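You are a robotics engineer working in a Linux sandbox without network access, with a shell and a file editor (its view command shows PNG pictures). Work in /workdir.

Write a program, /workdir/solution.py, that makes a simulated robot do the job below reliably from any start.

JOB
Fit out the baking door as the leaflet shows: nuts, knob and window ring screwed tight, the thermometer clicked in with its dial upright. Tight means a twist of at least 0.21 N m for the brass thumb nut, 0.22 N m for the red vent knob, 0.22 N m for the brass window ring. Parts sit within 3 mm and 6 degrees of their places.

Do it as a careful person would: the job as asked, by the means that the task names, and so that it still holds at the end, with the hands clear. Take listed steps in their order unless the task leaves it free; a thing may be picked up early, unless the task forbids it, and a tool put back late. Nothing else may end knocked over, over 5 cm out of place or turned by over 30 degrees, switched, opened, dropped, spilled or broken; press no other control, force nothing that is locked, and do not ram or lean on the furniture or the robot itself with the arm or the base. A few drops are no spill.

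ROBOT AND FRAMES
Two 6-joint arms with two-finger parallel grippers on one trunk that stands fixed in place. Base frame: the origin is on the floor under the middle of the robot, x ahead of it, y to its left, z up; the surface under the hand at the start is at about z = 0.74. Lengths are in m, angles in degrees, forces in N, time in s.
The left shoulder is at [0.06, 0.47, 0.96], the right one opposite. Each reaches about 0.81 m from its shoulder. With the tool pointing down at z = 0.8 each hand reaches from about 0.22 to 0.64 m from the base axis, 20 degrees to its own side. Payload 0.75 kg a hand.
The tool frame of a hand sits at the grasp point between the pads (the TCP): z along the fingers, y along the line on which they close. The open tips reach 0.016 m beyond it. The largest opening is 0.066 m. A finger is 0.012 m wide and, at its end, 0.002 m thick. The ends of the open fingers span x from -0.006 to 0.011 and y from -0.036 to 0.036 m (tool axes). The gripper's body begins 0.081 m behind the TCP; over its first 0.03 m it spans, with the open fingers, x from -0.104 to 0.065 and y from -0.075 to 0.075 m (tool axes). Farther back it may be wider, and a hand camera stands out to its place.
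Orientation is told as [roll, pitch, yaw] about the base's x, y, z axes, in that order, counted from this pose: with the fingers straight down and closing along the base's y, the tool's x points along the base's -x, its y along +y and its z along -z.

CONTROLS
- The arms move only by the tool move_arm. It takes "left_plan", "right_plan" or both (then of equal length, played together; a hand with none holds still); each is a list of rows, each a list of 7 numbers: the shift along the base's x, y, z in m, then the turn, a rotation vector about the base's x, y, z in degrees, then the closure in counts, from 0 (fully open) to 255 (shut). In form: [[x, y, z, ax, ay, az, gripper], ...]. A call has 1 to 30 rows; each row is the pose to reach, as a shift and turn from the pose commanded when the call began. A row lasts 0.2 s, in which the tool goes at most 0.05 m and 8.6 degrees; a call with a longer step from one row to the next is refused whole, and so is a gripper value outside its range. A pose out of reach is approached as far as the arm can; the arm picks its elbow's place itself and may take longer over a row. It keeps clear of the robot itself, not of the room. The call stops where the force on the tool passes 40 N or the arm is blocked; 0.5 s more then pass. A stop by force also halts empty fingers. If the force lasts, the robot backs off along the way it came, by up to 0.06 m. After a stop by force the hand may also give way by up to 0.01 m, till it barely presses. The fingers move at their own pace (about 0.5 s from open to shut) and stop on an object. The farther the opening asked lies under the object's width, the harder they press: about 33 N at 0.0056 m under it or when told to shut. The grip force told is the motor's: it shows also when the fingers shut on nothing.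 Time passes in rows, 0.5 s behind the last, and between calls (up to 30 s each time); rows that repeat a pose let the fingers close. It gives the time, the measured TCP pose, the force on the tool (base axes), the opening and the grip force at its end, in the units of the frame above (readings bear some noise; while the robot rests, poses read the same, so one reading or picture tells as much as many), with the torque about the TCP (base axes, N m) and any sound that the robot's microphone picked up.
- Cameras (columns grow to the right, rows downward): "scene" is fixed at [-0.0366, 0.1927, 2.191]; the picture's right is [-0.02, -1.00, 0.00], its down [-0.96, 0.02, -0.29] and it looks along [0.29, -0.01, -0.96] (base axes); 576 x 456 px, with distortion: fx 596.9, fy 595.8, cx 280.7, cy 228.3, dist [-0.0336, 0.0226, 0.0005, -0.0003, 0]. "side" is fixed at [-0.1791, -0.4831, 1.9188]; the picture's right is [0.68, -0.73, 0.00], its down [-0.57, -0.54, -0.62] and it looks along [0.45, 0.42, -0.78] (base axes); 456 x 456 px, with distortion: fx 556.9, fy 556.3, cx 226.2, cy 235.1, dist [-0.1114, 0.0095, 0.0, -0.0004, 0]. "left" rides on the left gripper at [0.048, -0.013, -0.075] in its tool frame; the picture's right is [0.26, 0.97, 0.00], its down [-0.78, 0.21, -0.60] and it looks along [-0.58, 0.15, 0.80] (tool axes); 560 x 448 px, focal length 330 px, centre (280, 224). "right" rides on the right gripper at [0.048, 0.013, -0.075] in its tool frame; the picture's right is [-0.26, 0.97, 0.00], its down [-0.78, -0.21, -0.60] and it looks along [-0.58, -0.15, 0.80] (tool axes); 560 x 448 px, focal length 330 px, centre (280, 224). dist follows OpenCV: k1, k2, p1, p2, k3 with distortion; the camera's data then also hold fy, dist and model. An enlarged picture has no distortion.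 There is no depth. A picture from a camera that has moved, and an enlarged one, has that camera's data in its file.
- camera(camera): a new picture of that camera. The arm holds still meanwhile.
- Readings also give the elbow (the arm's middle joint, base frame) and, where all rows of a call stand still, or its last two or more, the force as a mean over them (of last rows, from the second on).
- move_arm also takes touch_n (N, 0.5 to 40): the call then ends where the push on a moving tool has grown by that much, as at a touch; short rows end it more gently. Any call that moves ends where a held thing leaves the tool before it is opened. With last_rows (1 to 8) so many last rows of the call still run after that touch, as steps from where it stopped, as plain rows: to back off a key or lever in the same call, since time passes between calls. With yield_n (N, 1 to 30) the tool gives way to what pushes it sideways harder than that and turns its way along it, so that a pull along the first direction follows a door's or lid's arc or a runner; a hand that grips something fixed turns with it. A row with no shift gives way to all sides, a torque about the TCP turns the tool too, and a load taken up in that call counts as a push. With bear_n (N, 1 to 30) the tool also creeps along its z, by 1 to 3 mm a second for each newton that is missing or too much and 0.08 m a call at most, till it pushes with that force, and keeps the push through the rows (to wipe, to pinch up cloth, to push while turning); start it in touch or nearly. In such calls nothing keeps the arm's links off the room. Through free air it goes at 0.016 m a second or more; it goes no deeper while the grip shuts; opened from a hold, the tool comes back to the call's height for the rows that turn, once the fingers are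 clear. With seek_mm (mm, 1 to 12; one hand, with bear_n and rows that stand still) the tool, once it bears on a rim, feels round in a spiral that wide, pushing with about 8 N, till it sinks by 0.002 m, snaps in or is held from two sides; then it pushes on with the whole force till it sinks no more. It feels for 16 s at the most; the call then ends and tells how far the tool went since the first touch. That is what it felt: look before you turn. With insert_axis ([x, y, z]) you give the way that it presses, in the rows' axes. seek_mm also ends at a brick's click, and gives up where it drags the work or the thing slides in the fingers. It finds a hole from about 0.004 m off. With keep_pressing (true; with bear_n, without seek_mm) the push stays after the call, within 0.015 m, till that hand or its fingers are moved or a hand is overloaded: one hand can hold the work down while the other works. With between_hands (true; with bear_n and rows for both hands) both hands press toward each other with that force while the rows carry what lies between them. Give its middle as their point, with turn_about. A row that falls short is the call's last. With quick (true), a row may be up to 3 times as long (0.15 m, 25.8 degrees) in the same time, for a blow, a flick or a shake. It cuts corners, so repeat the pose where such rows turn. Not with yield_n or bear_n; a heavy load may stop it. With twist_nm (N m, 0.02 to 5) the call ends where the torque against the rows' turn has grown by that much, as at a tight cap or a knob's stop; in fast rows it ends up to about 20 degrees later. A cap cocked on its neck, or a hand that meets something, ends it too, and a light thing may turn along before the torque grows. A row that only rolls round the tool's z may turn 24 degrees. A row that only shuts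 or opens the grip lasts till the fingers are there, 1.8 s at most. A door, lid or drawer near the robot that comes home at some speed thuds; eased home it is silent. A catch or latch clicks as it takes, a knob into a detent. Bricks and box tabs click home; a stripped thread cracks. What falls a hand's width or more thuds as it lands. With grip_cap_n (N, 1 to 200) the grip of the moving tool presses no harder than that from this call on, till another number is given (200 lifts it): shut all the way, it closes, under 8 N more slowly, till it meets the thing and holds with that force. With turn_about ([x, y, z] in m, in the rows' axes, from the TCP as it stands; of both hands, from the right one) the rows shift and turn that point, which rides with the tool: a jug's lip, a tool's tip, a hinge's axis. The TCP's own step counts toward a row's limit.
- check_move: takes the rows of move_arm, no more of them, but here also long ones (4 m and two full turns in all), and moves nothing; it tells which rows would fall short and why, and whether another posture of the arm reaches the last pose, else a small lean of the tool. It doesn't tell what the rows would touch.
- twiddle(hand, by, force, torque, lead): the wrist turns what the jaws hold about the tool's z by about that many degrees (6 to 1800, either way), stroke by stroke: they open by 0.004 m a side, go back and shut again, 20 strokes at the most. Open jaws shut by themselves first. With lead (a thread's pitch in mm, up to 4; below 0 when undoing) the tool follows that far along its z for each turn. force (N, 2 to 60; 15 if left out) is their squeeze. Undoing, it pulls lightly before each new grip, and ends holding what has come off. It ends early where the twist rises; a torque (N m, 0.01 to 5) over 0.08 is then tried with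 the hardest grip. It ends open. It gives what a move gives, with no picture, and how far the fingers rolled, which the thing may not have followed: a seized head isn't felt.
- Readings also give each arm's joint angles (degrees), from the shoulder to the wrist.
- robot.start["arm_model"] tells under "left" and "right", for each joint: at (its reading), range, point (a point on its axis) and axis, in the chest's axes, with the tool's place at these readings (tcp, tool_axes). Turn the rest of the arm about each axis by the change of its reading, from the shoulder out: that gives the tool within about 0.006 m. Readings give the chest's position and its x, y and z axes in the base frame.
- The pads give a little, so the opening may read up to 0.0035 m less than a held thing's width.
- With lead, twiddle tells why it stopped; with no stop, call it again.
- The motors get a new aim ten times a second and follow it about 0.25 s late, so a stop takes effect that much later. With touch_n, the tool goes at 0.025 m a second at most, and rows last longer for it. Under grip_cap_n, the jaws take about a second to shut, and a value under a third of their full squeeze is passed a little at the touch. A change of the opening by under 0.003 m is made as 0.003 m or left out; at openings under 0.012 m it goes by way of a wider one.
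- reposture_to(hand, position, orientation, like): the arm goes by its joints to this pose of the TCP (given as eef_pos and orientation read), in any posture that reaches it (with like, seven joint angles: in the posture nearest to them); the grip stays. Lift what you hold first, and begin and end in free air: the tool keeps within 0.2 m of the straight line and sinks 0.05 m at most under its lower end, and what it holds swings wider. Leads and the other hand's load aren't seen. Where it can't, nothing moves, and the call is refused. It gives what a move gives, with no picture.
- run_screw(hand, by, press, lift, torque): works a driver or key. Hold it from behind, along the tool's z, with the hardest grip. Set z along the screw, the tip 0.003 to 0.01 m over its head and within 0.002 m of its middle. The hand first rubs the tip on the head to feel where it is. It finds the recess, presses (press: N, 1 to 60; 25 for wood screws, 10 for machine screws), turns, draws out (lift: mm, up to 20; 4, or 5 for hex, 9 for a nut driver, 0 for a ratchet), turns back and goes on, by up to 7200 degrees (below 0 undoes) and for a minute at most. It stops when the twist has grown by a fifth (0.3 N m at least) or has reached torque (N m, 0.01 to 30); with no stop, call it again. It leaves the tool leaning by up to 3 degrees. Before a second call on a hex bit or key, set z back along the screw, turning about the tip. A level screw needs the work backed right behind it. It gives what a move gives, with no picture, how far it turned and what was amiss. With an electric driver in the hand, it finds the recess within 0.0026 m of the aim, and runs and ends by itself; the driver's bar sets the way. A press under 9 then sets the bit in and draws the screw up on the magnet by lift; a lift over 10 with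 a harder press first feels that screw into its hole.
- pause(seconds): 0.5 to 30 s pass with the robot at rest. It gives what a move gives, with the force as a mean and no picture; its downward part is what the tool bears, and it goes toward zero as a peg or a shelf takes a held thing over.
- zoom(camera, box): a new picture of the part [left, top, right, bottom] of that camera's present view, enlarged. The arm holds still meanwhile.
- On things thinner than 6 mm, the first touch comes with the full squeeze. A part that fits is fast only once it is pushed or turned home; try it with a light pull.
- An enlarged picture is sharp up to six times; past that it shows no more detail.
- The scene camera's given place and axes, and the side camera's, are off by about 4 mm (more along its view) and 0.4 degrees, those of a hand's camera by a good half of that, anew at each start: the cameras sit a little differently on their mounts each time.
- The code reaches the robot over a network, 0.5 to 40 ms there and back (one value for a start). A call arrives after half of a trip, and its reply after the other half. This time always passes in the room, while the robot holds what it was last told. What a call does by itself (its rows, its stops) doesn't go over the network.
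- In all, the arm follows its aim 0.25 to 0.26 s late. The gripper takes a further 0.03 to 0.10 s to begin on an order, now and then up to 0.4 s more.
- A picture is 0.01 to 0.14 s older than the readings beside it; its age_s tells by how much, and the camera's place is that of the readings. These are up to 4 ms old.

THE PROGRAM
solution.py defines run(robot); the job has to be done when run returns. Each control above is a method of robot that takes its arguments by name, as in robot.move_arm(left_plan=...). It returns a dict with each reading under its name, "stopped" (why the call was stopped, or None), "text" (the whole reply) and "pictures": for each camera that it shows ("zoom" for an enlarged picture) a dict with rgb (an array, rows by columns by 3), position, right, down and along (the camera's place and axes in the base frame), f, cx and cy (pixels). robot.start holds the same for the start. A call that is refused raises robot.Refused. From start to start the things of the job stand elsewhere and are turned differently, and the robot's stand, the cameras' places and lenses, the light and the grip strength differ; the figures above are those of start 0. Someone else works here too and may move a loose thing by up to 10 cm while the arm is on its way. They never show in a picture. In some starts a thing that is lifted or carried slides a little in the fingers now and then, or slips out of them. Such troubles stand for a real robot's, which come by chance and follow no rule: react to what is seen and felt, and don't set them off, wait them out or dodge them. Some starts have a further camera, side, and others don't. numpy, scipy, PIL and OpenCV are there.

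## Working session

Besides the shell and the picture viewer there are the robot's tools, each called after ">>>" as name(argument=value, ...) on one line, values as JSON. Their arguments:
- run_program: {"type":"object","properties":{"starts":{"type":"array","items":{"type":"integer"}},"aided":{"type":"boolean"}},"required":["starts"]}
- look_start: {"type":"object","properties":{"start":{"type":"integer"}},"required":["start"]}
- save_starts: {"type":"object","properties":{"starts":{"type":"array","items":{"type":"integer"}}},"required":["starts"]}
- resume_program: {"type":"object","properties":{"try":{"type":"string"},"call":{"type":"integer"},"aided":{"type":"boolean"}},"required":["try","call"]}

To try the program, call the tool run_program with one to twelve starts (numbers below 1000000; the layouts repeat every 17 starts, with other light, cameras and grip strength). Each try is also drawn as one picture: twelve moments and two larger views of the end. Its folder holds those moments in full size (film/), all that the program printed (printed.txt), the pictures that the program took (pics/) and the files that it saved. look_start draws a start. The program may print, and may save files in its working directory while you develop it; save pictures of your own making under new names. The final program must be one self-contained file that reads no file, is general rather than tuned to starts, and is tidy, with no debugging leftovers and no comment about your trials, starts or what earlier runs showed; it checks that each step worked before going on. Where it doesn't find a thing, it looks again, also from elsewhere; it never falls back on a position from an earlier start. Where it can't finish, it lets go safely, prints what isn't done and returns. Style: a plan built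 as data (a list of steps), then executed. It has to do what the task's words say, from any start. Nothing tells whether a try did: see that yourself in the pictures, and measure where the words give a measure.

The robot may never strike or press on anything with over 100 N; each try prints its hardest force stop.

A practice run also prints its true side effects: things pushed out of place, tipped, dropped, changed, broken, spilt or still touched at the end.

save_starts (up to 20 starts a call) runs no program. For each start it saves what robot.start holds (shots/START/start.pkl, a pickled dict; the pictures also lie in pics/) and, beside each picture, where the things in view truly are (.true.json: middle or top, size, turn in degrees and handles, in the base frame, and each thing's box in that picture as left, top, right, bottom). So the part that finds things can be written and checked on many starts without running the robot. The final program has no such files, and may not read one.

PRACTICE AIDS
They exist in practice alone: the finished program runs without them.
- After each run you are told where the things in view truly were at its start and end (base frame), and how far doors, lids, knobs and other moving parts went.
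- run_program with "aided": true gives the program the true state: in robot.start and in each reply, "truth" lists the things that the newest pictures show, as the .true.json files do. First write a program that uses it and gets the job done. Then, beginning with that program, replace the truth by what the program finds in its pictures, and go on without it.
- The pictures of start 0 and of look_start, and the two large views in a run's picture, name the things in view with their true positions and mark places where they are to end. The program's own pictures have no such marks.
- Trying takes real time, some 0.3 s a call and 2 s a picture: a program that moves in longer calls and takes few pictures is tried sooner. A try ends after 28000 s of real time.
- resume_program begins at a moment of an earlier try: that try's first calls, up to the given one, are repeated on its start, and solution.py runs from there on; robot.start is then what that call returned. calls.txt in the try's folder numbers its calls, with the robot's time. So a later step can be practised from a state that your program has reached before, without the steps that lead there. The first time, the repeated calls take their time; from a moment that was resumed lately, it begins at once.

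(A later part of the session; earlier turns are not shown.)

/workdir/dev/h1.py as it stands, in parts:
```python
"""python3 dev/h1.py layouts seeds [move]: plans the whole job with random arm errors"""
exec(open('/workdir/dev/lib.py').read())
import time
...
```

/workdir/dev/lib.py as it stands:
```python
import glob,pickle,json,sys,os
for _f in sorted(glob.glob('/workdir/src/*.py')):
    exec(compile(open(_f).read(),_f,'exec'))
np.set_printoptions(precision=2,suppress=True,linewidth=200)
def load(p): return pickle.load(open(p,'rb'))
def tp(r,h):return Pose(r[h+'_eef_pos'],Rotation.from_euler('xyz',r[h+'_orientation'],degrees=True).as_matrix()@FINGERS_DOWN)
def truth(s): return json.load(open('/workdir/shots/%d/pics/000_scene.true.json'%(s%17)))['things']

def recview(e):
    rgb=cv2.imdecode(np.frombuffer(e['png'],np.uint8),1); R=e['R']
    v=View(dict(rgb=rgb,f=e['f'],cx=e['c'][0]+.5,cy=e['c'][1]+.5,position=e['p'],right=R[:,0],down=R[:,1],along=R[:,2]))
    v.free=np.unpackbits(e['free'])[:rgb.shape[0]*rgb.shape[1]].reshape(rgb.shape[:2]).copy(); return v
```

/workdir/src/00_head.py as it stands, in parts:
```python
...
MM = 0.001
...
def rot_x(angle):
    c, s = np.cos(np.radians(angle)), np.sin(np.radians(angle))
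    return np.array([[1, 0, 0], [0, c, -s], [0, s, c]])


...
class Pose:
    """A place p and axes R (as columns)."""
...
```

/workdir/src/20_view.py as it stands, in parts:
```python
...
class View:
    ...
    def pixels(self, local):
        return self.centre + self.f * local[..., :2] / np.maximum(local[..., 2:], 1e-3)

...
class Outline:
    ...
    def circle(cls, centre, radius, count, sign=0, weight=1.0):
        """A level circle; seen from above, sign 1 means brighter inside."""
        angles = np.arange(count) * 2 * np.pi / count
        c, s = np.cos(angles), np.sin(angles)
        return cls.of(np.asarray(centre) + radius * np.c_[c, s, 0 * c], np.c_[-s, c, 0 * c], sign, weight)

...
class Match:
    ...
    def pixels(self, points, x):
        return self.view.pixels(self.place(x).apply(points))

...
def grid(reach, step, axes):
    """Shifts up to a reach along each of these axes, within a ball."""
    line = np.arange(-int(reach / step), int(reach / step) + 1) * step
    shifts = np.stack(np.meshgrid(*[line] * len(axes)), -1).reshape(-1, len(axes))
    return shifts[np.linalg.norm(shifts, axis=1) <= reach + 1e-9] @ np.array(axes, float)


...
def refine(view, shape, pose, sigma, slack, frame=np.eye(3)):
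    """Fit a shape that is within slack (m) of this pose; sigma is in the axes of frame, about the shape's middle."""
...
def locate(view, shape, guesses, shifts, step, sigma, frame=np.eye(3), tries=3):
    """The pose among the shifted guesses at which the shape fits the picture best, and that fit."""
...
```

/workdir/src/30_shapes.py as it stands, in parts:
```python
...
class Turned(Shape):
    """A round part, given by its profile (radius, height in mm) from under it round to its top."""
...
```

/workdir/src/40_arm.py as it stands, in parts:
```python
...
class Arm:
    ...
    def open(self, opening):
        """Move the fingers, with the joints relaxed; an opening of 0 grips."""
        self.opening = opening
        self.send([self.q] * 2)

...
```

```bash
cd /workdir; cat src/30_shapes.py; sed -n 1,245p src/20_view.py
```

```text
# ---------------------------------------------------------------------------------- the things' shapes

TABLE = 0.740


def ring_of(radius, height, count=16):
    angles = np.arange(count) * 2 * np.pi / count
    return np.c_[radius * np.cos(angles), radius * np.sin(angles), np.full(count, height)]


def rectangle(x0, x1, y0, y1, z):
    return np.array([(x, y, z) for x, y in ((x0, y0), (x1, y0), (x1, y1), (x0, y1))], float) * MM


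class Shape:
    """A solid that stands on its own z = 0; hulls are convex bodies that together make it up."""
    hidden = -1.0

    def sunk(self, depth):
        """The solid as it shows when it stands this deep in a socket."""
        shown = copy(self)
        shown.hidden = depth - 0.1 * MM
        return shown

    def visible(self, outline, eye):
        """The part of the outline that the solid itself does not hide from the eye."""
        outline = outline.only(outline.points[:, 2] > self.hidden)
        toward = eye - outline.points
        toward /= np.linalg.norm(toward, axis=1, keepdims=True)
        steps = MM * np.r_[0.8, 1.3, np.arange(2, 60, 2)]
        return outline.only(~self.contains(outline.points[:, None] + steps[:, None] * toward[:, None]).any(1))


class Turned(Shape):
    """A round part, given by its profile (radius, height in mm) from under it round to its top."""

    def __init__(self, *profile, holes=()):
        self.profile = np.array(profile, float) * MM
        self.holes = [np.array(hole) * MM for hole in holes]
        self.radius, self.height = self.profile.max(0)
        self.section = np.zeros((360, 240), np.uint8)
        cv2.fillPoly(self.section, [np.round(self.profile / MM * 5 + [0, 5]).astype(np.int32)], 1)
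        self.section = cv2.erode(self.section, np.ones((3, 3), np.uint8))
        self.walls = [(a, b) for a, b in zip(self.profile, self.profile[1:]) if b[1] > a[1]]
        self.hulls = [np.vstack([ring_of(*a), ring_of(*b)]) for a, b in self.walls]

    def contains(self, points):
        column = np.minimum(np.hypot(points[..., 0], points[..., 1]) / MM * 5 + 0.5, 239).astype(int)
        return self.section[np.clip(points[..., 2] / MM * 5 + 5.5, 0, 359).astype(int), column] > 0

    def outline(self, eye):
        outline = Outline()
        for radius, height in self.profile[self.profile[:, 0] > MM]:
            outline += Outline.circle(height * UP, radius, int(14 + 1.6 * radius / MM))
        for x, y, z, radius in self.holes:
            outline += Outline.circle([x, y, z], radius, 20)
        for (r0, z0), (r1, z1) in self.walls:
            cosine = (r0 + (r1 - r0) * (eye[2] - z0) / (z1 - z0)) / max(norm(eye[:2]), 1e-6)
            if z1 - z0 > 3 * MM and abs(cosine) < 0.95:
                for side in (-1, 1):
                    out = rot_z(heading(eye) + side * np.degrees(np.arccos(cosine)))[:, 0]
                    outline += Outline.line(r0 * out + z0 * UP, r1 * out + z1 * UP, int(2 + 0.4 * (z1 - z0) / MM))
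        return self.visible(outline, eye)


class Block(Shape):
    """A box of this size (mm), long along its x, with upright holes (x, radius) through it."""

    def __init__(self, size, holes=()):
        self.size = np.array(size) * MM
        self.holes = [np.array(hole) * MM for hole in holes]
        self.radius, self.height = norm(self.size[:2]) / 2, self.size[2]
        x, y, z = size[0] / 2, size[1] / 2, size[2]
        self.hulls = [np.vstack([rectangle(-x, x, -y, y, 0), rectangle(-x, x, -y, y, z)])]

    def contains(self, points):
        return (np.abs(points - self.height / 2 * UP) < self.size / 2 - 0.2 * MM).all(-1)

    def outline(self, eye):
        corners, outline = self.hulls[0], Outline()
        for k in range(4):
            for a, b in ((k, (k + 1) % 4), (k + 4, (k + 1) % 4 + 4), (k, k + 4)):
                length = norm(corners[a] - corners[b]) / MM
                outline += Outline.line(corners[a], corners[b], int(2 * np.sqrt(length)))
        for x, radius in self.holes:
            for z in (0, self.height):
                outline += Outline.circle([x, 0, z], radius, 16)
        return self.visible(outline, eye)


class Door:
    """The door, in its own frame: origin under its middle on the table, x toward the arch."""
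    TOP = 32 * MM
    WINDOW = np.array([80, -65, 44]) * MM
    SOCKET = np.array([80, 65, 36]) * MM
    STUDS = np.array([[-15, 75, 32], [-15, -75, 32]]) * MM
    VENT = np.array([-100, 0, 32]) * MM
    NECK_TOP, STUD_TOP, VENT_TOP = 47.8 * MM, 102.8 * MM, 79 * MM
    ARCH = np.radians(np.arange(0, 181, 18))
    RIVETS = MM * np.array([(x, side * y, 32.5) for x, y in ((-146, 90), (-146, 171), (-70, 171)) for side in (1, -1)]
                           + [(5 + 141 * np.sin(a), 171 * np.cos(a), 32.5) for a in ARCH])

    def __init__(self):
        angles = np.radians(np.arange(0, 181, 4.5))
        arch = np.c_[4.5 + 155.4 * np.sin(angles), -185 * np.cos(angles), np.full(len(angles), 32)]
        self.rim = MM * np.vstack([arch, [(-160, 185, 32), (-160, -185, 32)]])
        self.outline = Outline()
        for a, b in zip(self.rim, np.roll(self.rim, -1, 0)):
            self.outline += Outline.line(a, b, int(1 + norm(b - a) / 0.015))
        for rivet in self.RIVETS:
            self.outline += Outline.circle(rivet, 3.45 * MM, 10, 1, 0.6)
        for angle in range(0, 360, 90):
            self.outline += Outline.circle(self.VENT + rot_z(angle) @ [28 * MM, 0, 0.3 * MM], 9.2 * MM, 14, -1)
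        self.outline += Outline.circle(self.WINDOW + 3.6 * MM * UP, 23.05 * MM, 32, 1)
        self.outline += Outline.circle(self.WINDOW, 14.2 * MM, 20, -1)
        self.outline += Outline.circle(self.SOCKET + 0.2 * MM * UP, 15.1 * MM, 28, 1)
        posts = [(*stud[:2], 4 * MM, self.STUD_TOP) for stud in self.STUDS]
        posts += [(*self.VENT[:2], 4 * MM, self.VENT_TOP)]
        for x, y, _, top in posts:
            self.outline += Outline.circle([x, y, top - 0.3 * MM], 2.95 * MM, 10)
        posts += [(*self.WINDOW[:2], 23 * MM, self.NECK_TOP), (*self.SOCKET[:2], 15 * MM, self.SOCKET[2])]
        self.hulls = [self.rim] + [np.vstack([ring_of(radius, self.TOP), ring_of(radius, top)]) + [x, y, 0]
                                   for x, y, radius, top in posts]

    def level(self, door, place):
        """The height of what lies under this place: the door's face or the table."""
        inside = cv2.pointPolygonTest(np.float32(self.rim[:, :2]), tuple(door.local(place)[:2]), False) > 0
        return TABLE + self.TOP * inside


DOOR = Door()


class Hand:
    """The gripper in its tool frame."""
    FINGER = np.vstack([rectangle(-2, 8.3, -0.3, 2.7, 16.6), rectangle(-30, 24, 7.7, 36, -62)])
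    CARRIAGE = np.vstack([rectangle(-31, 32, 8, 40, -50), rectangle(-31, 32, 8, 40, -81)])
    BODY = [np.vstack([rectangle(*span, near), rectangle(*span, far)]) for span, near, far in (
        ((-38, 38, -75, 75), -81, -115), ((-104, -38, -24, 24), -81, -125),
        ((30, 66, -30, 30), -69, -115), ((-45, 45, -40, 40), -115, -235))]
    EDGES = (((-1.63, -0.2, 16.57), (-18.47, 4.49, -30), 14), ((8.02, -0.2, 16.5), (-1.63, -0.2, 16.57), 5),
             ((14.42, 15.91, -15), (8.02, 2.51, 16.5), 14))

    @staticmethod
    def both(points, width):
        """The points of one finger, for the two fingers at this opening."""
        return [(points + [0, width / 2, 0]) * [1, side, 1] for side in (-1, 1)]

    @classmethod
    def jaws(cls, width):
        return cls.both(cls.FINGER, width) + cls.both(cls.CARRIAGE, width)

    @classmethod
    def outline(cls, width):
        outline = Outline()
        for a, b, count in cls.EDGES:
            for sign, (start, end) in zip((1, -1), cls.both(np.array([a, b]) * MM, width)):
                outline += Outline.line(start + 0.12 * (end - start), end - 0.12 * (end - start), count, sign)
        return outline

# ---------------------------------------------------------------------------------- pictures

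class View:
    """A picture as a pinhole camera sees it, with that camera's pose as told and as believed."""

    def __init__(self, picture):
        rgb = np.ascontiguousarray(picture["rgb"])
        self.f = float(picture["f"])
        self.centre = np.array([picture["cx"], picture["cy"]], float)
        if picture.get("dist") is not None:
            cx, cy = self.centre
            lens = np.array([[self.f, 0, cx], [0, picture.get("fy", self.f), cy], [0, 0, 1]])
            plain = np.array([[self.f, 0, cx], [0, self.f, cy], [0, 0, 1]])
            rgb = cv2.undistort(rgb, lens, np.array(picture["dist"], float), None, plain)
        self.centre -= 0.5
        self.rgb = rgb
        self.smooth = cv2.GaussianBlur(rgb.astype(np.float32), (0, 0), 0.7)
        self.size = np.array(rgb.shape[1::-1])
        axes = np.column_stack([picture["right"], picture["down"], picture["along"]])
        self.told = Pose(picture["position"], Rotation.from_matrix(axes).as_matrix())
        self.pose = self.told
        self.free = np.ones(rgb.shape[:2], np.uint8)

    def pixels(self, local):
        return self.centre + self.f * local[..., :2] / np.maximum(local[..., 2:], 1e-3)

    def project(self, points):
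        return self.pixels(self.pose.local(points))

    def ray(self, pixel):
        return self.pose.R @ unit(np.r_[(np.asarray(pixel) - self.centre) / self.f, 1])

    def on_level(self, pixel, height):
        ray = self.ray(pixel)
        return self.pose.p + ray * (height - self.pose.p[2]) / ray[2]

    def cover(self, points, margin=0):
        """Mark what lies behind the convex body with these corners as hidden."""
        hull = cv2.convexHull(np.clip(self.project(points), -9000, 9000).astype(np.int32))
        cv2.fillConvexPoly(self.free, hull, 0)
        if margin:
            cv2.polylines(self.free, [hull], True, 0, 2 * int(margin))

    def shows(self, pixels, border=3):
        inside = ((pixels >= border) & (pixels < self.size - 1 - border)).all(-1)
        at = np.clip(np.round(pixels), 0, self.size - 1).astype(int)
        return inside & (self.free[at[..., 1], at[..., 0]] > 0)

    def colours(self, pixels):
        grid = np.asarray(pixels, np.float32).reshape(-1, pixels.shape[-2], 2)
        found = cv2.remap(self.smooth, grid, None, cv2.INTER_LINEAR, borderMode=cv2.BORDER_REPLICATE)
        return found.reshape(*pixels.shape[:-1], 3)

    def edges(self, pixels, normals, reach, signs):
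        """How far along each normal the likeliest edge lies, and its contrast.

        A sign of 1 asks for an edge that is brighter against the normal, -1 for the opposite.
        """
        step = 0.5 if reach <= 8 else 1.0
        lag = int(round(1 / step))
        along = np.arange(-reach - 2, reach + 2.01, step)
        line = pixels[:, None] + along[:, None] * normals[:, None]
        side = 1.5 * np.c_[-normals[:, 1], normals[:, 0]][:, None]
        profile = (self.colours(line - side) + self.colours(line) + self.colours(line + side)) / 3
        change = profile[:, :-2 * lag] - profile[:, 2 * lag:]
        along = along[lag:-lag]
        contrast = np.linalg.norm(change, axis=2)
        contrast[change.sum(2) * signs[:, None] < 0] = 0
        inner = contrast[:, 1:-1]
        peak = (inner >= contrast[:, :-2]) & (inner > contrast[:, 2:]) & self.shows(line[:, lag + 1:-lag - 1], 1)
        merit = peak * np.sqrt(inner) * np.exp(-0.5 * (along[1:-1] / (0.8 * reach)) ** 2)
        best = merit.argmax(1) + 1
        rows = np.arange(len(pixels))
        a, b, c = (contrast[rows, best + k] for k in (-1, 0, 1))
        offset = along[best] + step * np.clip(0.5 * (a - c) / np.minimum(a - 2 * b + c, -1e-6), -0.5, 0.5)
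        return offset, np.where(merit.max(1) > 0, b, 0)


class Outline:
    """Points on a thing's visible edges: place, direction, brighter side and weight.

    Seen in a picture, sign 1 means brighter on the left of the direction.
    """

    def __init__(self, rows=None):
        self.rows = np.zeros((0, 8)) if rows is None else rows

    @classmethod
    def of(cls, points, tangents, sign=0, weight=1.0):
        points = np.atleast_2d(points)
        ones = np.ones(len(points))
        return cls(np.c_[points, np.broadcast_to(tangents, points.shape), sign * ones, weight * ones])

    @classmethod
    def circle(cls, centre, radius, count, sign=0, weight=1.0):
        """A level circle; seen from above, sign 1 means brighter inside."""
        angles = np.arange(count) * 2 * np.pi / count
        c, s = np.cos(angles), np.sin(angles)
        return cls.of(np.asarray(centre) + radius * np.c_[c, s, 0 * c], np.c_[-s, c, 0 * c], sign, weight)

    @classmethod
    def line(cls, a, b, count, sign=0, weight=1.0):
        a, b = np.asarray(a, float), np.asarray(b, float)
        return cls.of(a + (b - a) * ((np.arange(count) + 0.5) / count)[:, None], unit(b - a), sign, weight)

    def __add__(self, other):
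        return Outline(np.vstack([self.rows, other.rows]))

    def __len__(self):
        return len(self.rows)

    def only(self, mask):
        return Outline(self.rows[mask])

    @property
    def points(self):
        return self.rows[:, :3]


class Match:
    """An outline fitted to a picture.

    place(x) gives the pose of the outline's frame as the camera sees it; sigma is how far each
    x may plausibly stray from 0.
    """

    def __init__(self, view, outline, place, sigma, reaches, start=None, faint=7.0):
        self.view, self.place = view, place
        sigma = np.asarray(sigma, float)
        self.x = np.zeros(len(sigma)) if start is None else np.array(start, float)
        self.information = np.zeros((len(sigma), len(sigma)))
        self.rows, self.count, self.share, self.scatter = [], 0, 0.0, 9.0
        for reach in reaches:
            rows = outline.rows[view.shows(self.pixels(outline.points, self.x))]
            if len(rows) < 6:
                return
            points = rows[:, :3]
            pixels = self.pixels(points, self.x)
            ahead = self.pixels(points + 1e-4 * rows[:, 3:6], self.x) - pixels
            normals = np.c_[-ahead[:, 1], ahead[:, 0]] / (np.linalg.norm(ahead, axis=1, keepdims=True) + 1e-12)
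            offset, contrast = view.edges(pixels, normals, reach, rows[:, 6])
            seen = (pixels * normals).sum(1) + offset
            trust = rows[:, 7] * np.clip(contrast / (3 * faint), 0, 1) * (contrast > faint)
            slopes = np.column_stack([
                ((self.pixels(points, self.x + 0.01 * e) - pixels) * normals).sum(1) / 0.01
                for e in np.eye(len(sigma))])
            for scale in np.maximum(reach * np.array([1.0, 0.5, 0.3, 0.2]), 0.5):
                miss = seen - (self.pixels(points, self.x) * normals).sum(1)
                weight = trust / (1 + (miss / scale) ** 2) ** 2
                self.information = slopes.T @ (weight[:, None] * slopes)
                self.x += np.linalg.solve(self.information + np.diag(sigma ** -2.0),
                                          slopes.T @ (weight * miss) - self.x / sigma ** 2)
            miss = np.abs(seen - (self.pixels(points, self.x) * normals).sum(1))
            self.good = (trust > 0) & (miss < max(1.2, 0.3 * reach))
            self.rows, self.miss = rows, miss
            self.count = int(self.good.sum())
            self.share = float(rows[self.good, 7].sum() / rows[:, 7].sum())
            self.scatter = float(np.sqrt(np.mean(miss[self.good] ** 2))) if self.count else 9.0

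    def pixels(self, points, x):
        return self.view.pixels(self.place(x).apply(points))

    def covariance(self, mm, degrees):
        """How unsure a fitted pose is, given this much doubt beyond what the picture leaves."""
        return np.linalg.inv(self.information / 2 + 1e-3 * np.eye(6)) + np.diag([mm ** 2] * 3 + [degrees ** 2] * 3)


def turned_onto_spots(view, points):
    """The camera's pose, turned so that these points fall on small bright spots in a dark field."""
    grey = cv2.GaussianBlur(view.rgb.min(2).astype(np.float32), (0, 0), 1)
    bright = (grey > 1.4 * cv2.morphologyEx(grey, cv2.MORPH_OPEN, np.ones((21, 21))) + 16).astype(np.uint8)
    green = view.smooth[..., 1] > 1.12 * view.smooth[..., 0] + 2
    _, _, stats, centres = cv2.connectedComponentsWithStats(bright * view.free)
    empty = np.ones(grey.shape, np.uint8)
    for (x, y, w, h, area), (u, v) in zip(stats[1:], centres[1:]):
        around = np.s_[max(y - 3, 0):y + h + 3, max(x - 3, 0):x + w + 3]
        if 6 < area < 330 and max(w, h) < 2.2 * min(w, h) and green[around].mean() < 0.3:
            empty[int(v + 0.5), int(u + 0.5)] = 0
    nearness = np.exp(-0.5 * (cv2.distanceTransform(empty, cv2.DIST_L2, 3) / 7) ** 2)
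    turns = np.mgrid[-11:11.1:0.8, -11:11.1:0.8, -9:9.1:1.5].reshape(3, -1).T
    axes = view.pose.R @ Rotation.from_rotvec(turns, degrees=True).as_matrix()
    pixels = view.pixels((points - view.pose.p) @ axes)
    at = np.clip(np.round(pixels), 0, view.size - 1).astype(int)
    return Pose(view.pose.p, axes[(nearness[at[..., 1], at[..., 0]] * view.shows(pixels)).sum(1).argmax()])


def grid(reach, step, axes):
    """Shifts up to a reach along each of these axes, within a ball."""
    line = np.arange(-int(reach / step), int(reach / step) + 1) * step
    shifts = np.stack(np.meshgrid(*[line] * len(axes)), -1).reshape(-1, len(axes))
    return shifts[np.linalg.norm(shifts, axis=1) <= reach + 1e-9] @ np.array(axes, float)


class Search:
    """Scores outlines against a picture's edges, forgiving misses of about blur pixels."""

    def __init__(self, view, blur):
        self.view, self.scale = view, min(1.0, 1.2 / blur)
        small = cv2.resize(view.smooth, None, fx=self.scale, fy=self.scale, interpolation=cv2.INTER_AREA)
        small = np.log(small + 25)
        gx, gy = (cv2.Sobel(small, -1, dx, 1 - dx, scale=1 / 8) for dx in (1, 0))
        strength = np.hypot(np.linalg.norm(gx, axis=2), np.linalg.norm(gy, axis=2)) + 1e-6
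        self.maps = []
        for angle in np.radians(np.arange(0, 180, 15)):
            across = np.linalg.norm(gx * np.cos(angle) + gy * np.sin(angle), axis=2) / strength
            self.maps.append(cv2.GaussianBlur(across ** 8 * strength ** 2 / (strength ** 2 + 0.04 ** 2), (0, 0), 0.6))
        self.maps = np.array(self.maps)

    def scores(self, shape, pose, shifts):
        outline = shape.outline(pose.local(self.view.pose.p))
        points = pose.apply(outline.points)
        ahead = self.view.project(pose.apply(outline.points + 1e-4 * outline.rows[:, 3:6])) - self.view.project(points)
        bins = np.round(np.degrees(np.arctan2(ahead[:, 0], -ahead[:, 1])) / 15).astype(int) % 12
        pixels = self.view.project(points + shifts[:, None])
        shown = self.view.shows(pixels)
        at = np.clip((pixels + 0.5) * self.scale, 0, np.array(self.maps.shape[:0:-1]) - 1).astype(int)
        found = (self.maps[bins, at[..., 1], at[..., 0]] * shown).sum(1)
        return found / np.maximum(shown.sum(1), 0.5 * len(points))


def refine(view, shape, pose, sigma, slack, frame=np.eye(3)):
    """Fit a shape that is within slack (m) of this pose; sigma is in the axes of frame, about the shape's middle."""
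    pivot = Pose(pose.apply(shape.height / 2 * UP), frame)
    inner, seen_from = pivot.inverse() @ pose, view.pose.inverse() @ pivot
    reach = max(slack * view.f / seen_from.p[2], 2.5)
    sigma = np.asarray(sigma) * min(seen_from.p[2] / view.f / (0.4 * MM), 1)
    x = np.zeros(6)
    for reaches in ((reach, 0.7 * reach), (max(0.45 * reach, 2.5), max(0.3 * reach, 2), 2)):
        outline = shape.outline((pivot @ Pose().nudged(x) @ inner).local(view.pose.p))
        match = Match(view, outline, lambda x: seen_from @ Pose().nudged(x) @ inner, sigma, reaches, x, faint=4)
        x = match.x
    return pivot @ Pose().nudged(x) @ inner, match


def locate(view, shape, guesses, shifts, step, sigma, frame=np.eye(3), tries=3):
    """The pose among the shifted guesses at which the shape fits the picture best, and that fit."""
    search = Search(view, step * view.f / view.pose.local(guesses[0].p)[2])
    found = []
    for guess in guesses:
        scores = search.scores(shape, guess, shifts)
        found.append((scores.max(), guess.shifted(shifts[scores.argmax()])))
    found.sort(key=lambda item: -item[0])
    fits = [refine(view, shape, pose, sigma, 1.2 * step, frame) for _, pose in found[:tries]]
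    return max(fits, key=lambda fit: fit[1].share * min(fit[1].count, 40))
```

```bash
cd /workdir; export OMP_NUM_THREADS=1; cat > /tmp/m1.py <<'E'
exec(open('/workdir/dev/lib.py').read())
run,tag,lo,hi=sys.argv[1],sys.argv[2],int(sys.argv[3]),int(sys.argv[4])
seen={}
for e in load('/workdir/runs/%s/rec.pkl'%run):
    if e['tag']==tag and lo<=e['n']<=hi and e['n'] not in seen: seen[e['n']]=e
ims=[]
for e in list(seen.values())[:8]:
    v=recview(e);im=np.uint8(255*(v.rgb/255)**.7)
    if e.get('px') is not None and len(sys.argv)>5:
        for q,g in zip(e['px'],e['good']):cv2.circle(im,tuple(int(x) for x in q),2,(0,255,0) if g else (0,0,255),-1)
    im=cv2.resize(im,(450,360));cv2.putText(im,'%d %s'%(e['n'],e.get('how')),(5,20),0,.6,(255,255,0),1);ims.append(im)
while len(ims)<8:ims.append(ims[0]*0)
cv2.imwrite('/tmp/n1.png',np.vstack([np.hstack(ims[:4]),np.hstack(ims[4:])])[...,::-1])
E
python3 /tmp/m1.py 018_start68 "vent knob" 165 245
```

```text
(no output)
```

View /tmp/n1.png

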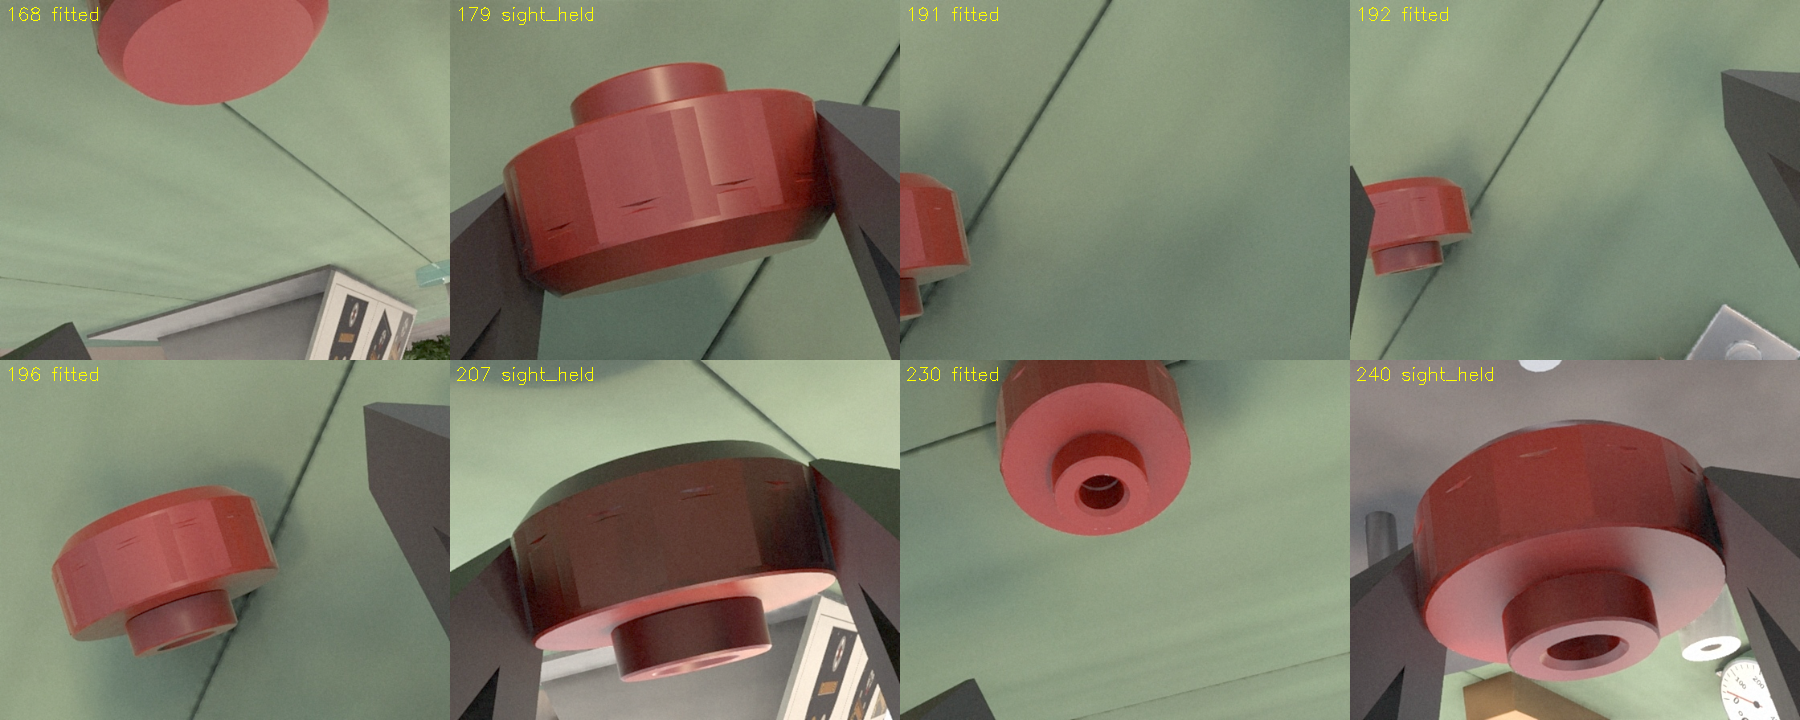

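```bash
cd /workdir; export OMP_NUM_THREADS=1; cat > /tmp/m2.py <<'E'
exec(open('/workdir/dev/lib.py').read())
def mk(p): return Turned((p[0],p[1]),(p[2],0),(p[3],0),(p[3],p[4]),(p[5],p[4]),(p[5],p[6]),(p[7],p[8]),(0,p[8]))
p=np.array([4.3,1.1,5.2,8.4,5.5,17.8,18,14.8,21]);D=[]
E=[e for e in load('/workdir/runs/018_start68/rec.pkl') if e['tag']=='vent knob']
for n,k,flip in ((179,0,0),(196,0,0),(207,0,0),(230,3,0),(240,0,1)):
    e=[e for e in E if e['n']==n][k];v=recview(e);g=Pose(e['pp'],e['pR'])
    if flip:g=g@Pose([0,0,.021],rot_x(180))
    g,m=locate(v,mk(p),[g],grid(6*MM,.7*MM,np.eye(3)),.7*MM,[3,3,3,2,2,2]);print(n,m.share,m.count,m.scatter)
    D.append(('up',v,g))
for d in sorted(glob.glob('/workdir/runs/017*'))[:7]:
  for e in load(d+'/rec.pkl'):
    if e['tag']=='vent knob': D.append((e['how'],recview(e),Pose(e['pp'],e['pR'])))
H=np.array([d[0] for d in D])
def ev(p,show=False):
    sh=mk(p);ms=[refine(v,sh,g,[3,3,2,.5,.5,1],.7*MM)[1] for _,v,g in D];s=np.array([m.share-.3*m.scatter for m in ms])
    if show:print({h:np.mean([m.share for m,k in zip(ms,H) if k==h]).round(2) for h in set(H)},[round(m.share,2) for m in ms[:5]])
    return np.mean([s[H==h].mean()*(2 if h=='up' else 1) for h in set(H)])
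best=ev(p,True)
for step in (.5,.3,.3,.15,.1):
    for k in (3,4,5,6,7,8,0,2,1):
        for s in (-step,step):
            q=p.copy();q[k]+=s;r=ev(q)
            if r>best+.001:best,p=r,q
    print(p,best)
    D=[(h,v,refine(v,mk(p),g,[3,3,2,.5,.5,1],.7*MM)[0]) for h,v,g in D]; best=ev(p)
ev(p,True)
ims=[]
for _,v,g in D[:6]:
    pose,m=refine(v,mk(p),g,[3,3,2,.5,.5,1],.7*MM);im=np.uint8(255*(v.rgb/255)**.7)
    for q,gd in zip(m.pixels(m.rows[:,:3],m.x),m.good):cv2.circle(im,tuple(int(x) for x in q),2,(0,255,0) if gd else (0,0,255),-1)
    ims.append(cv2.resize(im,(560,448)))
cv2.imwrite('/tmp/n1.png',np.vstack([np.hstack(ims[:3]),np.hstack(ims[3:])])[...,::-1])
E
time python3 /tmp/m2.py
```

```text
179 0.6144578313253012 51 0.5140542850882381
196 0.5974842767295597 95 0.6189276689634969
207 0.52 65 0.41123905693548574
230 0.5192307692307693 81 0.4552005556358631
240 0.6136363636363636 81 0.5874046839397788
{np.str_('sight_held'): np.float64(0.73), np.str_('up'): np.float64(0.6), np.str_('sight_seated'): np.float64(0.83), np.str_('sight_loose'): np.float64(0.81)} [0.69, 0.58, 0.54, 0.52, 0.67]
[ 4.8  1.6  5.2  8.9  5.  17.8 18.  14.8 21. ] 0.7488432894744812
[ 5.1  1.3  5.2  8.9  5.3 17.8 18.  14.8 21. ] 0.75768100050947
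[ 5.4  1.3  5.2  8.9  5.6 17.8 18.  14.8 21. ] 0.7810816664755137
[ 5.4   1.3   5.2   8.9   5.75 17.8  18.   14.8  21.  ] 0.795583502644379
[ 5.3   1.3   5.3   8.9   5.85 17.8  18.   14.8  21.  ] 0.8329401751583526
{np.str_('sight_held'): np.float64(0.76), np.str_('up'): np.float64(0.77), np.str_('sight_seated'): np.float64(0.86), np.str_('sight_loose'): np.float64(0.83)} [0.83, 0.87, 0.58, 0.72, 0.83]
real	1m15.790s
user	1m14.022s
sys	0m0.374s
```

View /tmp/n1.png

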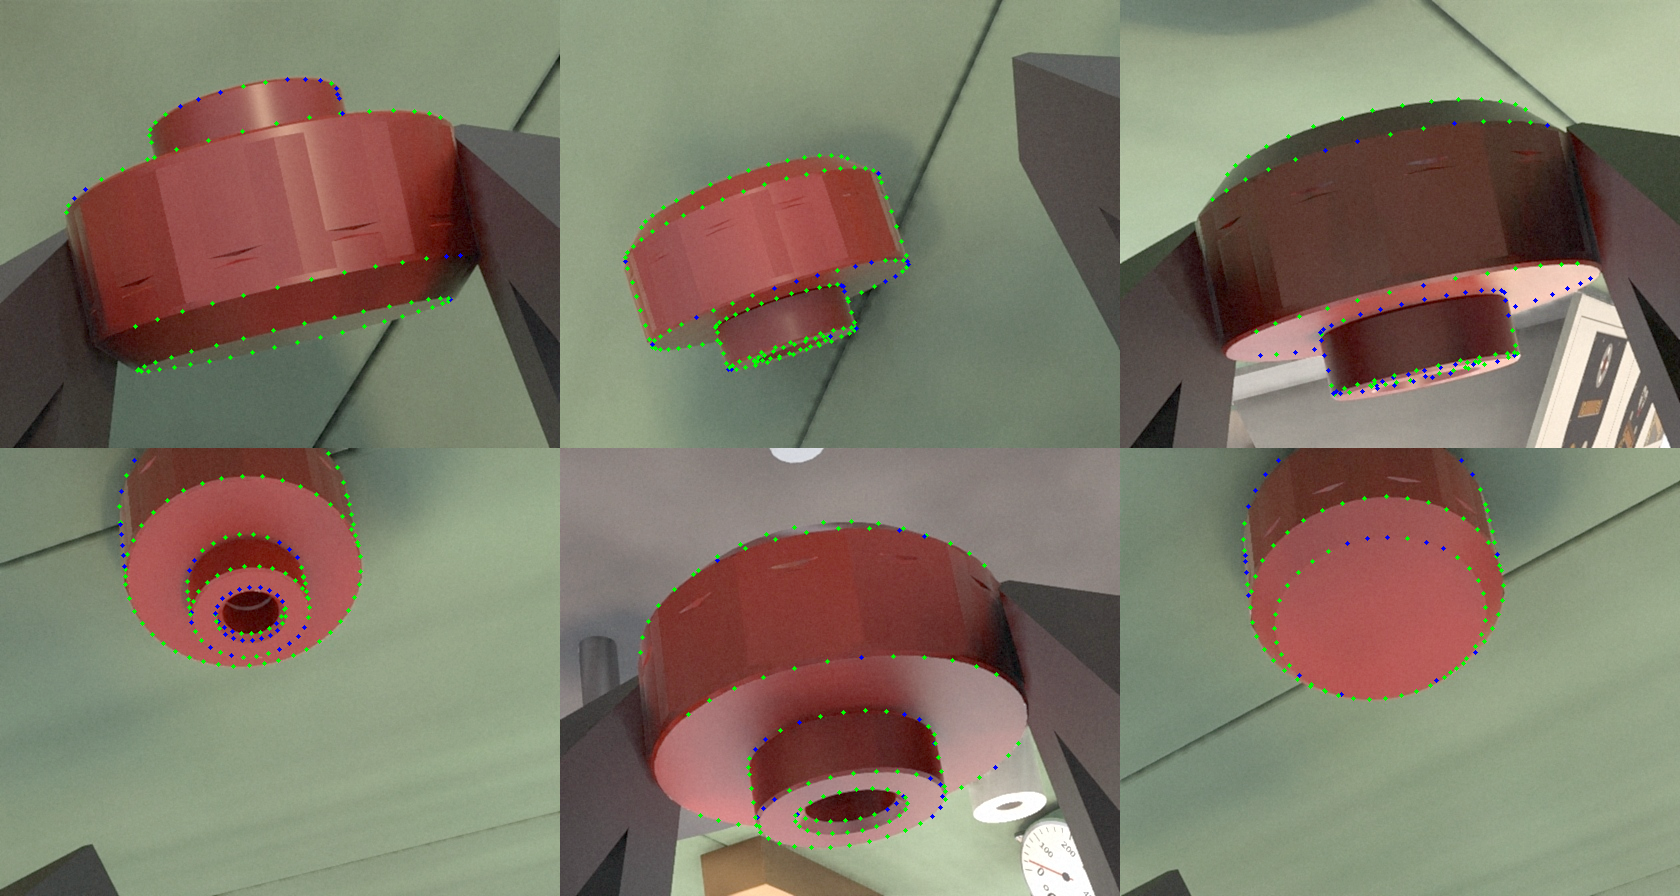

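```bash
cd /workdir; grep -v -E "glide|settle|swing|  open|  press|slide|door (left|right)|TEXT|fingers" runs/018_start82/dev.txt | sed -e 's/array//g' | cut -c1-200 | sed -n '6,100p'
```

```text
[47 125] take bush right 135 56 0 [ 456.15 -347.1   740.  ] tilt 0
[51 142] locate fitted bush share 0.77 n 68 sc 0.45 d [-1.03  5.01  0.67  0.04  0.03 -0.  ] tilt 0.1 T []
[51 142] locate fitted bush share 0.77 n 68 sc 0.45 d [-1.03  5.01  0.67  0.04  0.03 -0.  ] tilt 0.1 T []
[51 142] locate fitted bush share 0.42 n 28 sc 0.56 d [  4.15  29.71  -0.08  -0.03  -0.17 132.4 ] tilt 72.1 T []
[51 142] locate fitted bush share 0.45 n 46 sc 0.41 d [  7.81  33.26   0.37   0.16   0.25 116.48] tilt 89.8 T []
[51 142] locate fitted bush share 0.42 n 33 sc 0.53 d [ 0.16  3.26 -0.03  0.    0.    0.  ] tilt 180.0 T []
[56 152] put [  24.96 -500.24   14.  ] yaw 45 tilt 90
[60 160] refine sight_held bush share 0.71 n 68 sc 0.47 d [-0.3  -0.05 -0.2  -1.53 -2.   -0.76] tilt 92.3 T []
[60 160] locate sight_held bush share 0.69 n 66 sc 0.47 d [-0.28 -0.04 -0.2  -1.69 -2.08 -0.66] tilt 92.5 T []
[65 166] lowered -2.9 miss [-1.97 -0.6   2.88] [-0.18  0.42  0.35]
[67 168] take bush right 135 144 0 [ 466.05 -357.    754.  ] tilt 90
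[71 176] locate fitted bush share 0.60 n 59 sc 0.56 d [ 6.19 11.09  0.99  0.64  0.63 -1.26] tilt 89.1 T []
[71 176] locate fitted bush share 0.27 n 26 sc 0.56 d [ 3.95 12.84 -0.53 -0.   -0.   -0.  ] tilt 0.0 T []
[71 176] locate fitted bush share 0.52 n 42 sc 0.62 d [14.81 18.24 -0.14  0.12  0.14 46.99] tilt 71.8 T []
[71 176] locate fitted bush share 0.53 n 54 sc 0.49 d [17.07 15.95  1.11  0.9   0.38 46.78] tilt 89.1 T []
[71 176] locate fitted bush share 0.32 n 24 sc 0.57 d [14.95  0.7  -0.17  0.   -0.   -0.  ] tilt 180.0 T []
[77 188] put [  15.06 -490.34   28.  ] yaw -45 tilt 180
[81 197] refine sight_held bush share 0.50 n 64 sc 0.51 d [-0.26 -0.26  1.24  0.18 -1.22  0.13] tilt 178.6 T []
[81 197] locate sight_held bush share 0.50 n 64 sc 0.58 d [-0.53 -0.05  1.27 -0.35 -2.05 -0.23] tilt 177.7 T []
[89 207] lowered 3.3 miss [-3.29 -0.72 -3.29] [-0.42 -0.09 -0.2 ]
[101 216] survey [0.44 0.14 0.74] 0.004224019387193892 [('sight glass', ([ 622., -246.,  740.]), 0), ('bush', ([ 454., -341.,  740.]), 0), ('window ring', ([ 584., -103.,  740.]), 0), ('thermometer', 
[101 216] ===== fit bush 0 real 609
[101 216] take bush right 15 0 0 [ 453.64 -340.57  740.  ] tilt 0
[104 238] locate fitted bush share 0.34 n 36 sc 0.57 d [ 3.18 -6.16 -0.08 -0.   -0.    0.  ] tilt 0.0 T []
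[104 238] locate fitted bush share 0.34 n 36 sc 0.56 d [ 3.17 -6.16 -0.07 -0.   -0.    0.  ] tilt 0.0 T []
[104 238] locate fitted bush share 0.33 n 42 sc 0.56 d [ -7.02  -1.73  -0.17  -0.19   0.28 -44.21] tilt 72.3 T []
[104 238] locate fitted bush share 0.35 n 46 sc 0.62 d [13.36  2.68  0.16 -0.22 -0.13 61.31] tilt 90.2 T []
[104 238] locate fitted bush share 0.66 n 104 sc 0.54 d [ 4.08 -6.34  0.99  0.05  0.02 -0.  ] tilt 179.9 T []
[104 238] take bush right 165 144 0 [ 457.72 -346.91  768.99] tilt 180
[108 250] locate fitted bush share 0.69 n 113 sc 0.45 d [-0.85 -0.14 -0.13  0.04 -0.02 -0.01] tilt 179.9 T []
[108 250] locate fitted bush share 0.51 n 55 sc 0.59 d [-0.92 -0.26  0.52  0.01 -0.   -0.  ] tilt 0.0 T []
[108 250] locate fitted bush share 0.37 n 47 sc 0.69 d [  1.46  26.3   -0.08   0.08  -0.01 168.67] tilt 72.0 T []
[108 250] locate fitted bush share 0.34 n 44 sc 0.51 d [ 1.36 -0.08  0.07 -0.08 -0.    6.  ] tilt 90.1 T []
[108 250] locate fitted bush share 0.68 n 111 sc 0.43 d [-0.84 -0.14 -0.12  0.05 -0.01 -0.  ] tilt 179.9 T []
[113 260] put [ -74.9 -129.9   46. ] yaw -45 tilt 90
[117 270] refine sight_held bush share 0.42 n 54 sc 0.57 d [ 0.9   0.35 -0.06  0.63 -0.94  0.31] tilt 89.3 T [(([ -64., -120.,   66.]), -45.0, 90)]
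[117 270] locate sight_held bush share 0.55 n 71 sc 0.55 d [ 0.83  0.53 -0.22  1.09 -1.07 -0.  ] tilt 88.9 T [(([ -64., -120.,   66.]), -45.0, 90)]
[122 277] lowered -0.5 miss [-0.45 -3.66  0.49] [-0.48 -0.09 -0.54]
[124 279] take bush left 165 48 0 [366.17  13.34 786.  ] tilt 90
[131 309] locate fitted bush share 0.76 n 97 sc 0.46 d [ 1.86  3.26  0.04 -0.12  0.12  0.34] tilt 90.2 T [(([ -63., -116.,   46.]), -45.0, 90)]
[131 309] locate fitted bush share 0.14 n 15 sc 0.58 d [3.52 4.94 0.04 0.   0.   0.  ] tilt 0.0 T [(([ -63., -116.,   46.]), -45.0, 90)]
[131 309] locate fitted bush share 0.28 n 37 sc 0.61 d [ -7.45   6.63  -0.01  -0.01   0.15 -43.58] tilt 72.1 T [(([ -63., -116.,   46.]), -45.0, 90)]
[131 309] locate fitted bush share 0.76 n 96 sc 0.47 d [ -8.07   7.38  -0.1   -0.17   0.07 -44.76] tilt 90.2 T [(([ -63., -116.,   46.]), -45.0, 90)]
[131 309] locate fitted bush share 0.13 n 22 sc 0.43 d [ 6.24  8.82 -0.13 -0.    0.    0.01] tilt 180.0 T [(([ -63., -116.,   46.]), -45.0, 90)]
[137 323] put [80. 65. 20.] yaw -105 tilt 0
[141 331] refine sight_held bush share 0.69 n 70 sc 0.51 d [ 0.3   0.81  0.13  0.22 -0.2   0.04] tilt 0.4 T [(([79., 65., 67.]), -49.0, 0)]
[141 331] locate sight_held bush share 0.67 n 68 sc 0.46 d [ 0.36  0.93  0.1   0.24 -0.22  0.04] tilt 0.4 T [(([79., 65., 67.]), -49.0, 0)]
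[156 349] lowered 2.5 miss [-0.84 -0.7  -2.47] [ 1.49 -0.58 -0.88]
[160 351] locate sight_seated bush share 0.58 n 53 sc 0.61 d [ 0.7   1.39 -3.38 -0.01  0.01 -0.  ] tilt 0.0 T [(([80., 65., 34.]), -48.0, 0)]
[160 351] seated bush True -0.9
[160 351] ===== flip thermometer 0 real 1031
[160 351] take thermometer left 290 144 0 [331.58 485.36 767.  ] tilt 90
[168 380] locate fitted thermometer share 0.40 n 41 sc 0.62 d [ 0.07 -9.25 -0.18  0.36  0.07 -2.37] tilt 90.4 T [(([-105.,  310.,   27.]), 99.0, 90)]
[168 380] locate fitted thermometer share 0.23 n 24 sc 0.58 d [ 4.15  1.14 -0.02  0.49  0.46  0.01] tilt 0.7 T [(([-105.,  310.,   27.]), 99.0, 90)]
[168 380] locate fitted thermometer share 0.38 n 36 sc 0.49 d [  -9.64   41.84   -0.18    0.     -0.21 -161.77] tilt 63.9 T [(([-105.,  310.,   27.]), 99.0, 90)]
[168 380] locate fitted thermometer share 0.39 n 40 sc 0.59 d [  -5.39   55.27   -0.12   -0.08    0.59 -172.15] tilt 90.4 T [(([-105.,  310.,   27.]), 99.0, 90)]
[168 380] locate fitted thermometer share 0.34 n 15 sc 0.53 d [-8.58  6.23 -0.24  0.13 -0.16  0.  ] tilt 179.8 T [(([-105.,  310.,   27.]), 99.0, 90)]
[169 380] locate fitted thermometer share 0.84 n 71 sc 0.44 d [-1.25 -3.15  0.62  0.98  0.17 -1.85] tilt 91.0 T [(([-105.,  310.,   27.]), 99.0, 90)]
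[175 396] put [-103.32  310.21   65.  ] yaw 80 tilt 180
[176 398] ===== flip thermometer 1 real 1149
[176 398] put [-110.71  338.98   27.62] yaw 9 tilt 91
[183 413] ===== flip thermometer 2 real 1199
[183 413] put [-110.71  338.98   27.62] yaw 9 tilt 91
[204 441] lowered 0.0 miss [-0.93  0.11 -0.03] [ 0.58  0.24 -0.53]
[213 450] Traceback (most recent call last):
  File "solution.py", line 2141, in run
    if attempt: job.recover()
                ~~~~~~~~~~~^^
  File "solution.py", line 1969, in recover
    self.survey()
    ~~~~~~~~~~~^^
  File "solution.py", line 2075, in g
    r = f(*a, **k)
  File "solution.py", line 1666, in survey
    self.clear_for()
    ~~~~~~~~~~~~~~^^
  File "solution.py", line 1657, in clear_for
    park(other, self.room())
    ~~~~^^^^^^^^^^^^^^^^^^^^
  File "solution.py", line 1365, in park
    travel(arm, room, tool)
    ~~~~~~^^^^^^^^^^^^^^^^^
  File "solution.py", line 1346, in travel
    rise(arm, load)
    ~~~~^^^^^^^^^^^
  File "solution.py", line 1333, in rise
    ~~~~~~~~~^^^^^^^^^^^^^^^^^^^^^^^^^
  File "solution.py", line 2075, in g
    r = f(*a, **k)
    self.drive([self.solved(self.chain, start.nudged(share * way)) for share in shares])
    ~~~~~~~~~~^^^^^^^^^^^^^^^^^^^^^^^^^^^^^^^^^^^^^^^^^^^^^^^^^^^^^^^^^^^^^^^^^^^^^^^^^^
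  File "solution.py", line 795, in drive
    self.send(aims, **options)
    ~~~~~~~~~^^^^^^^^^^^^^^^^^
  File "solution.py", line 775, in send
```

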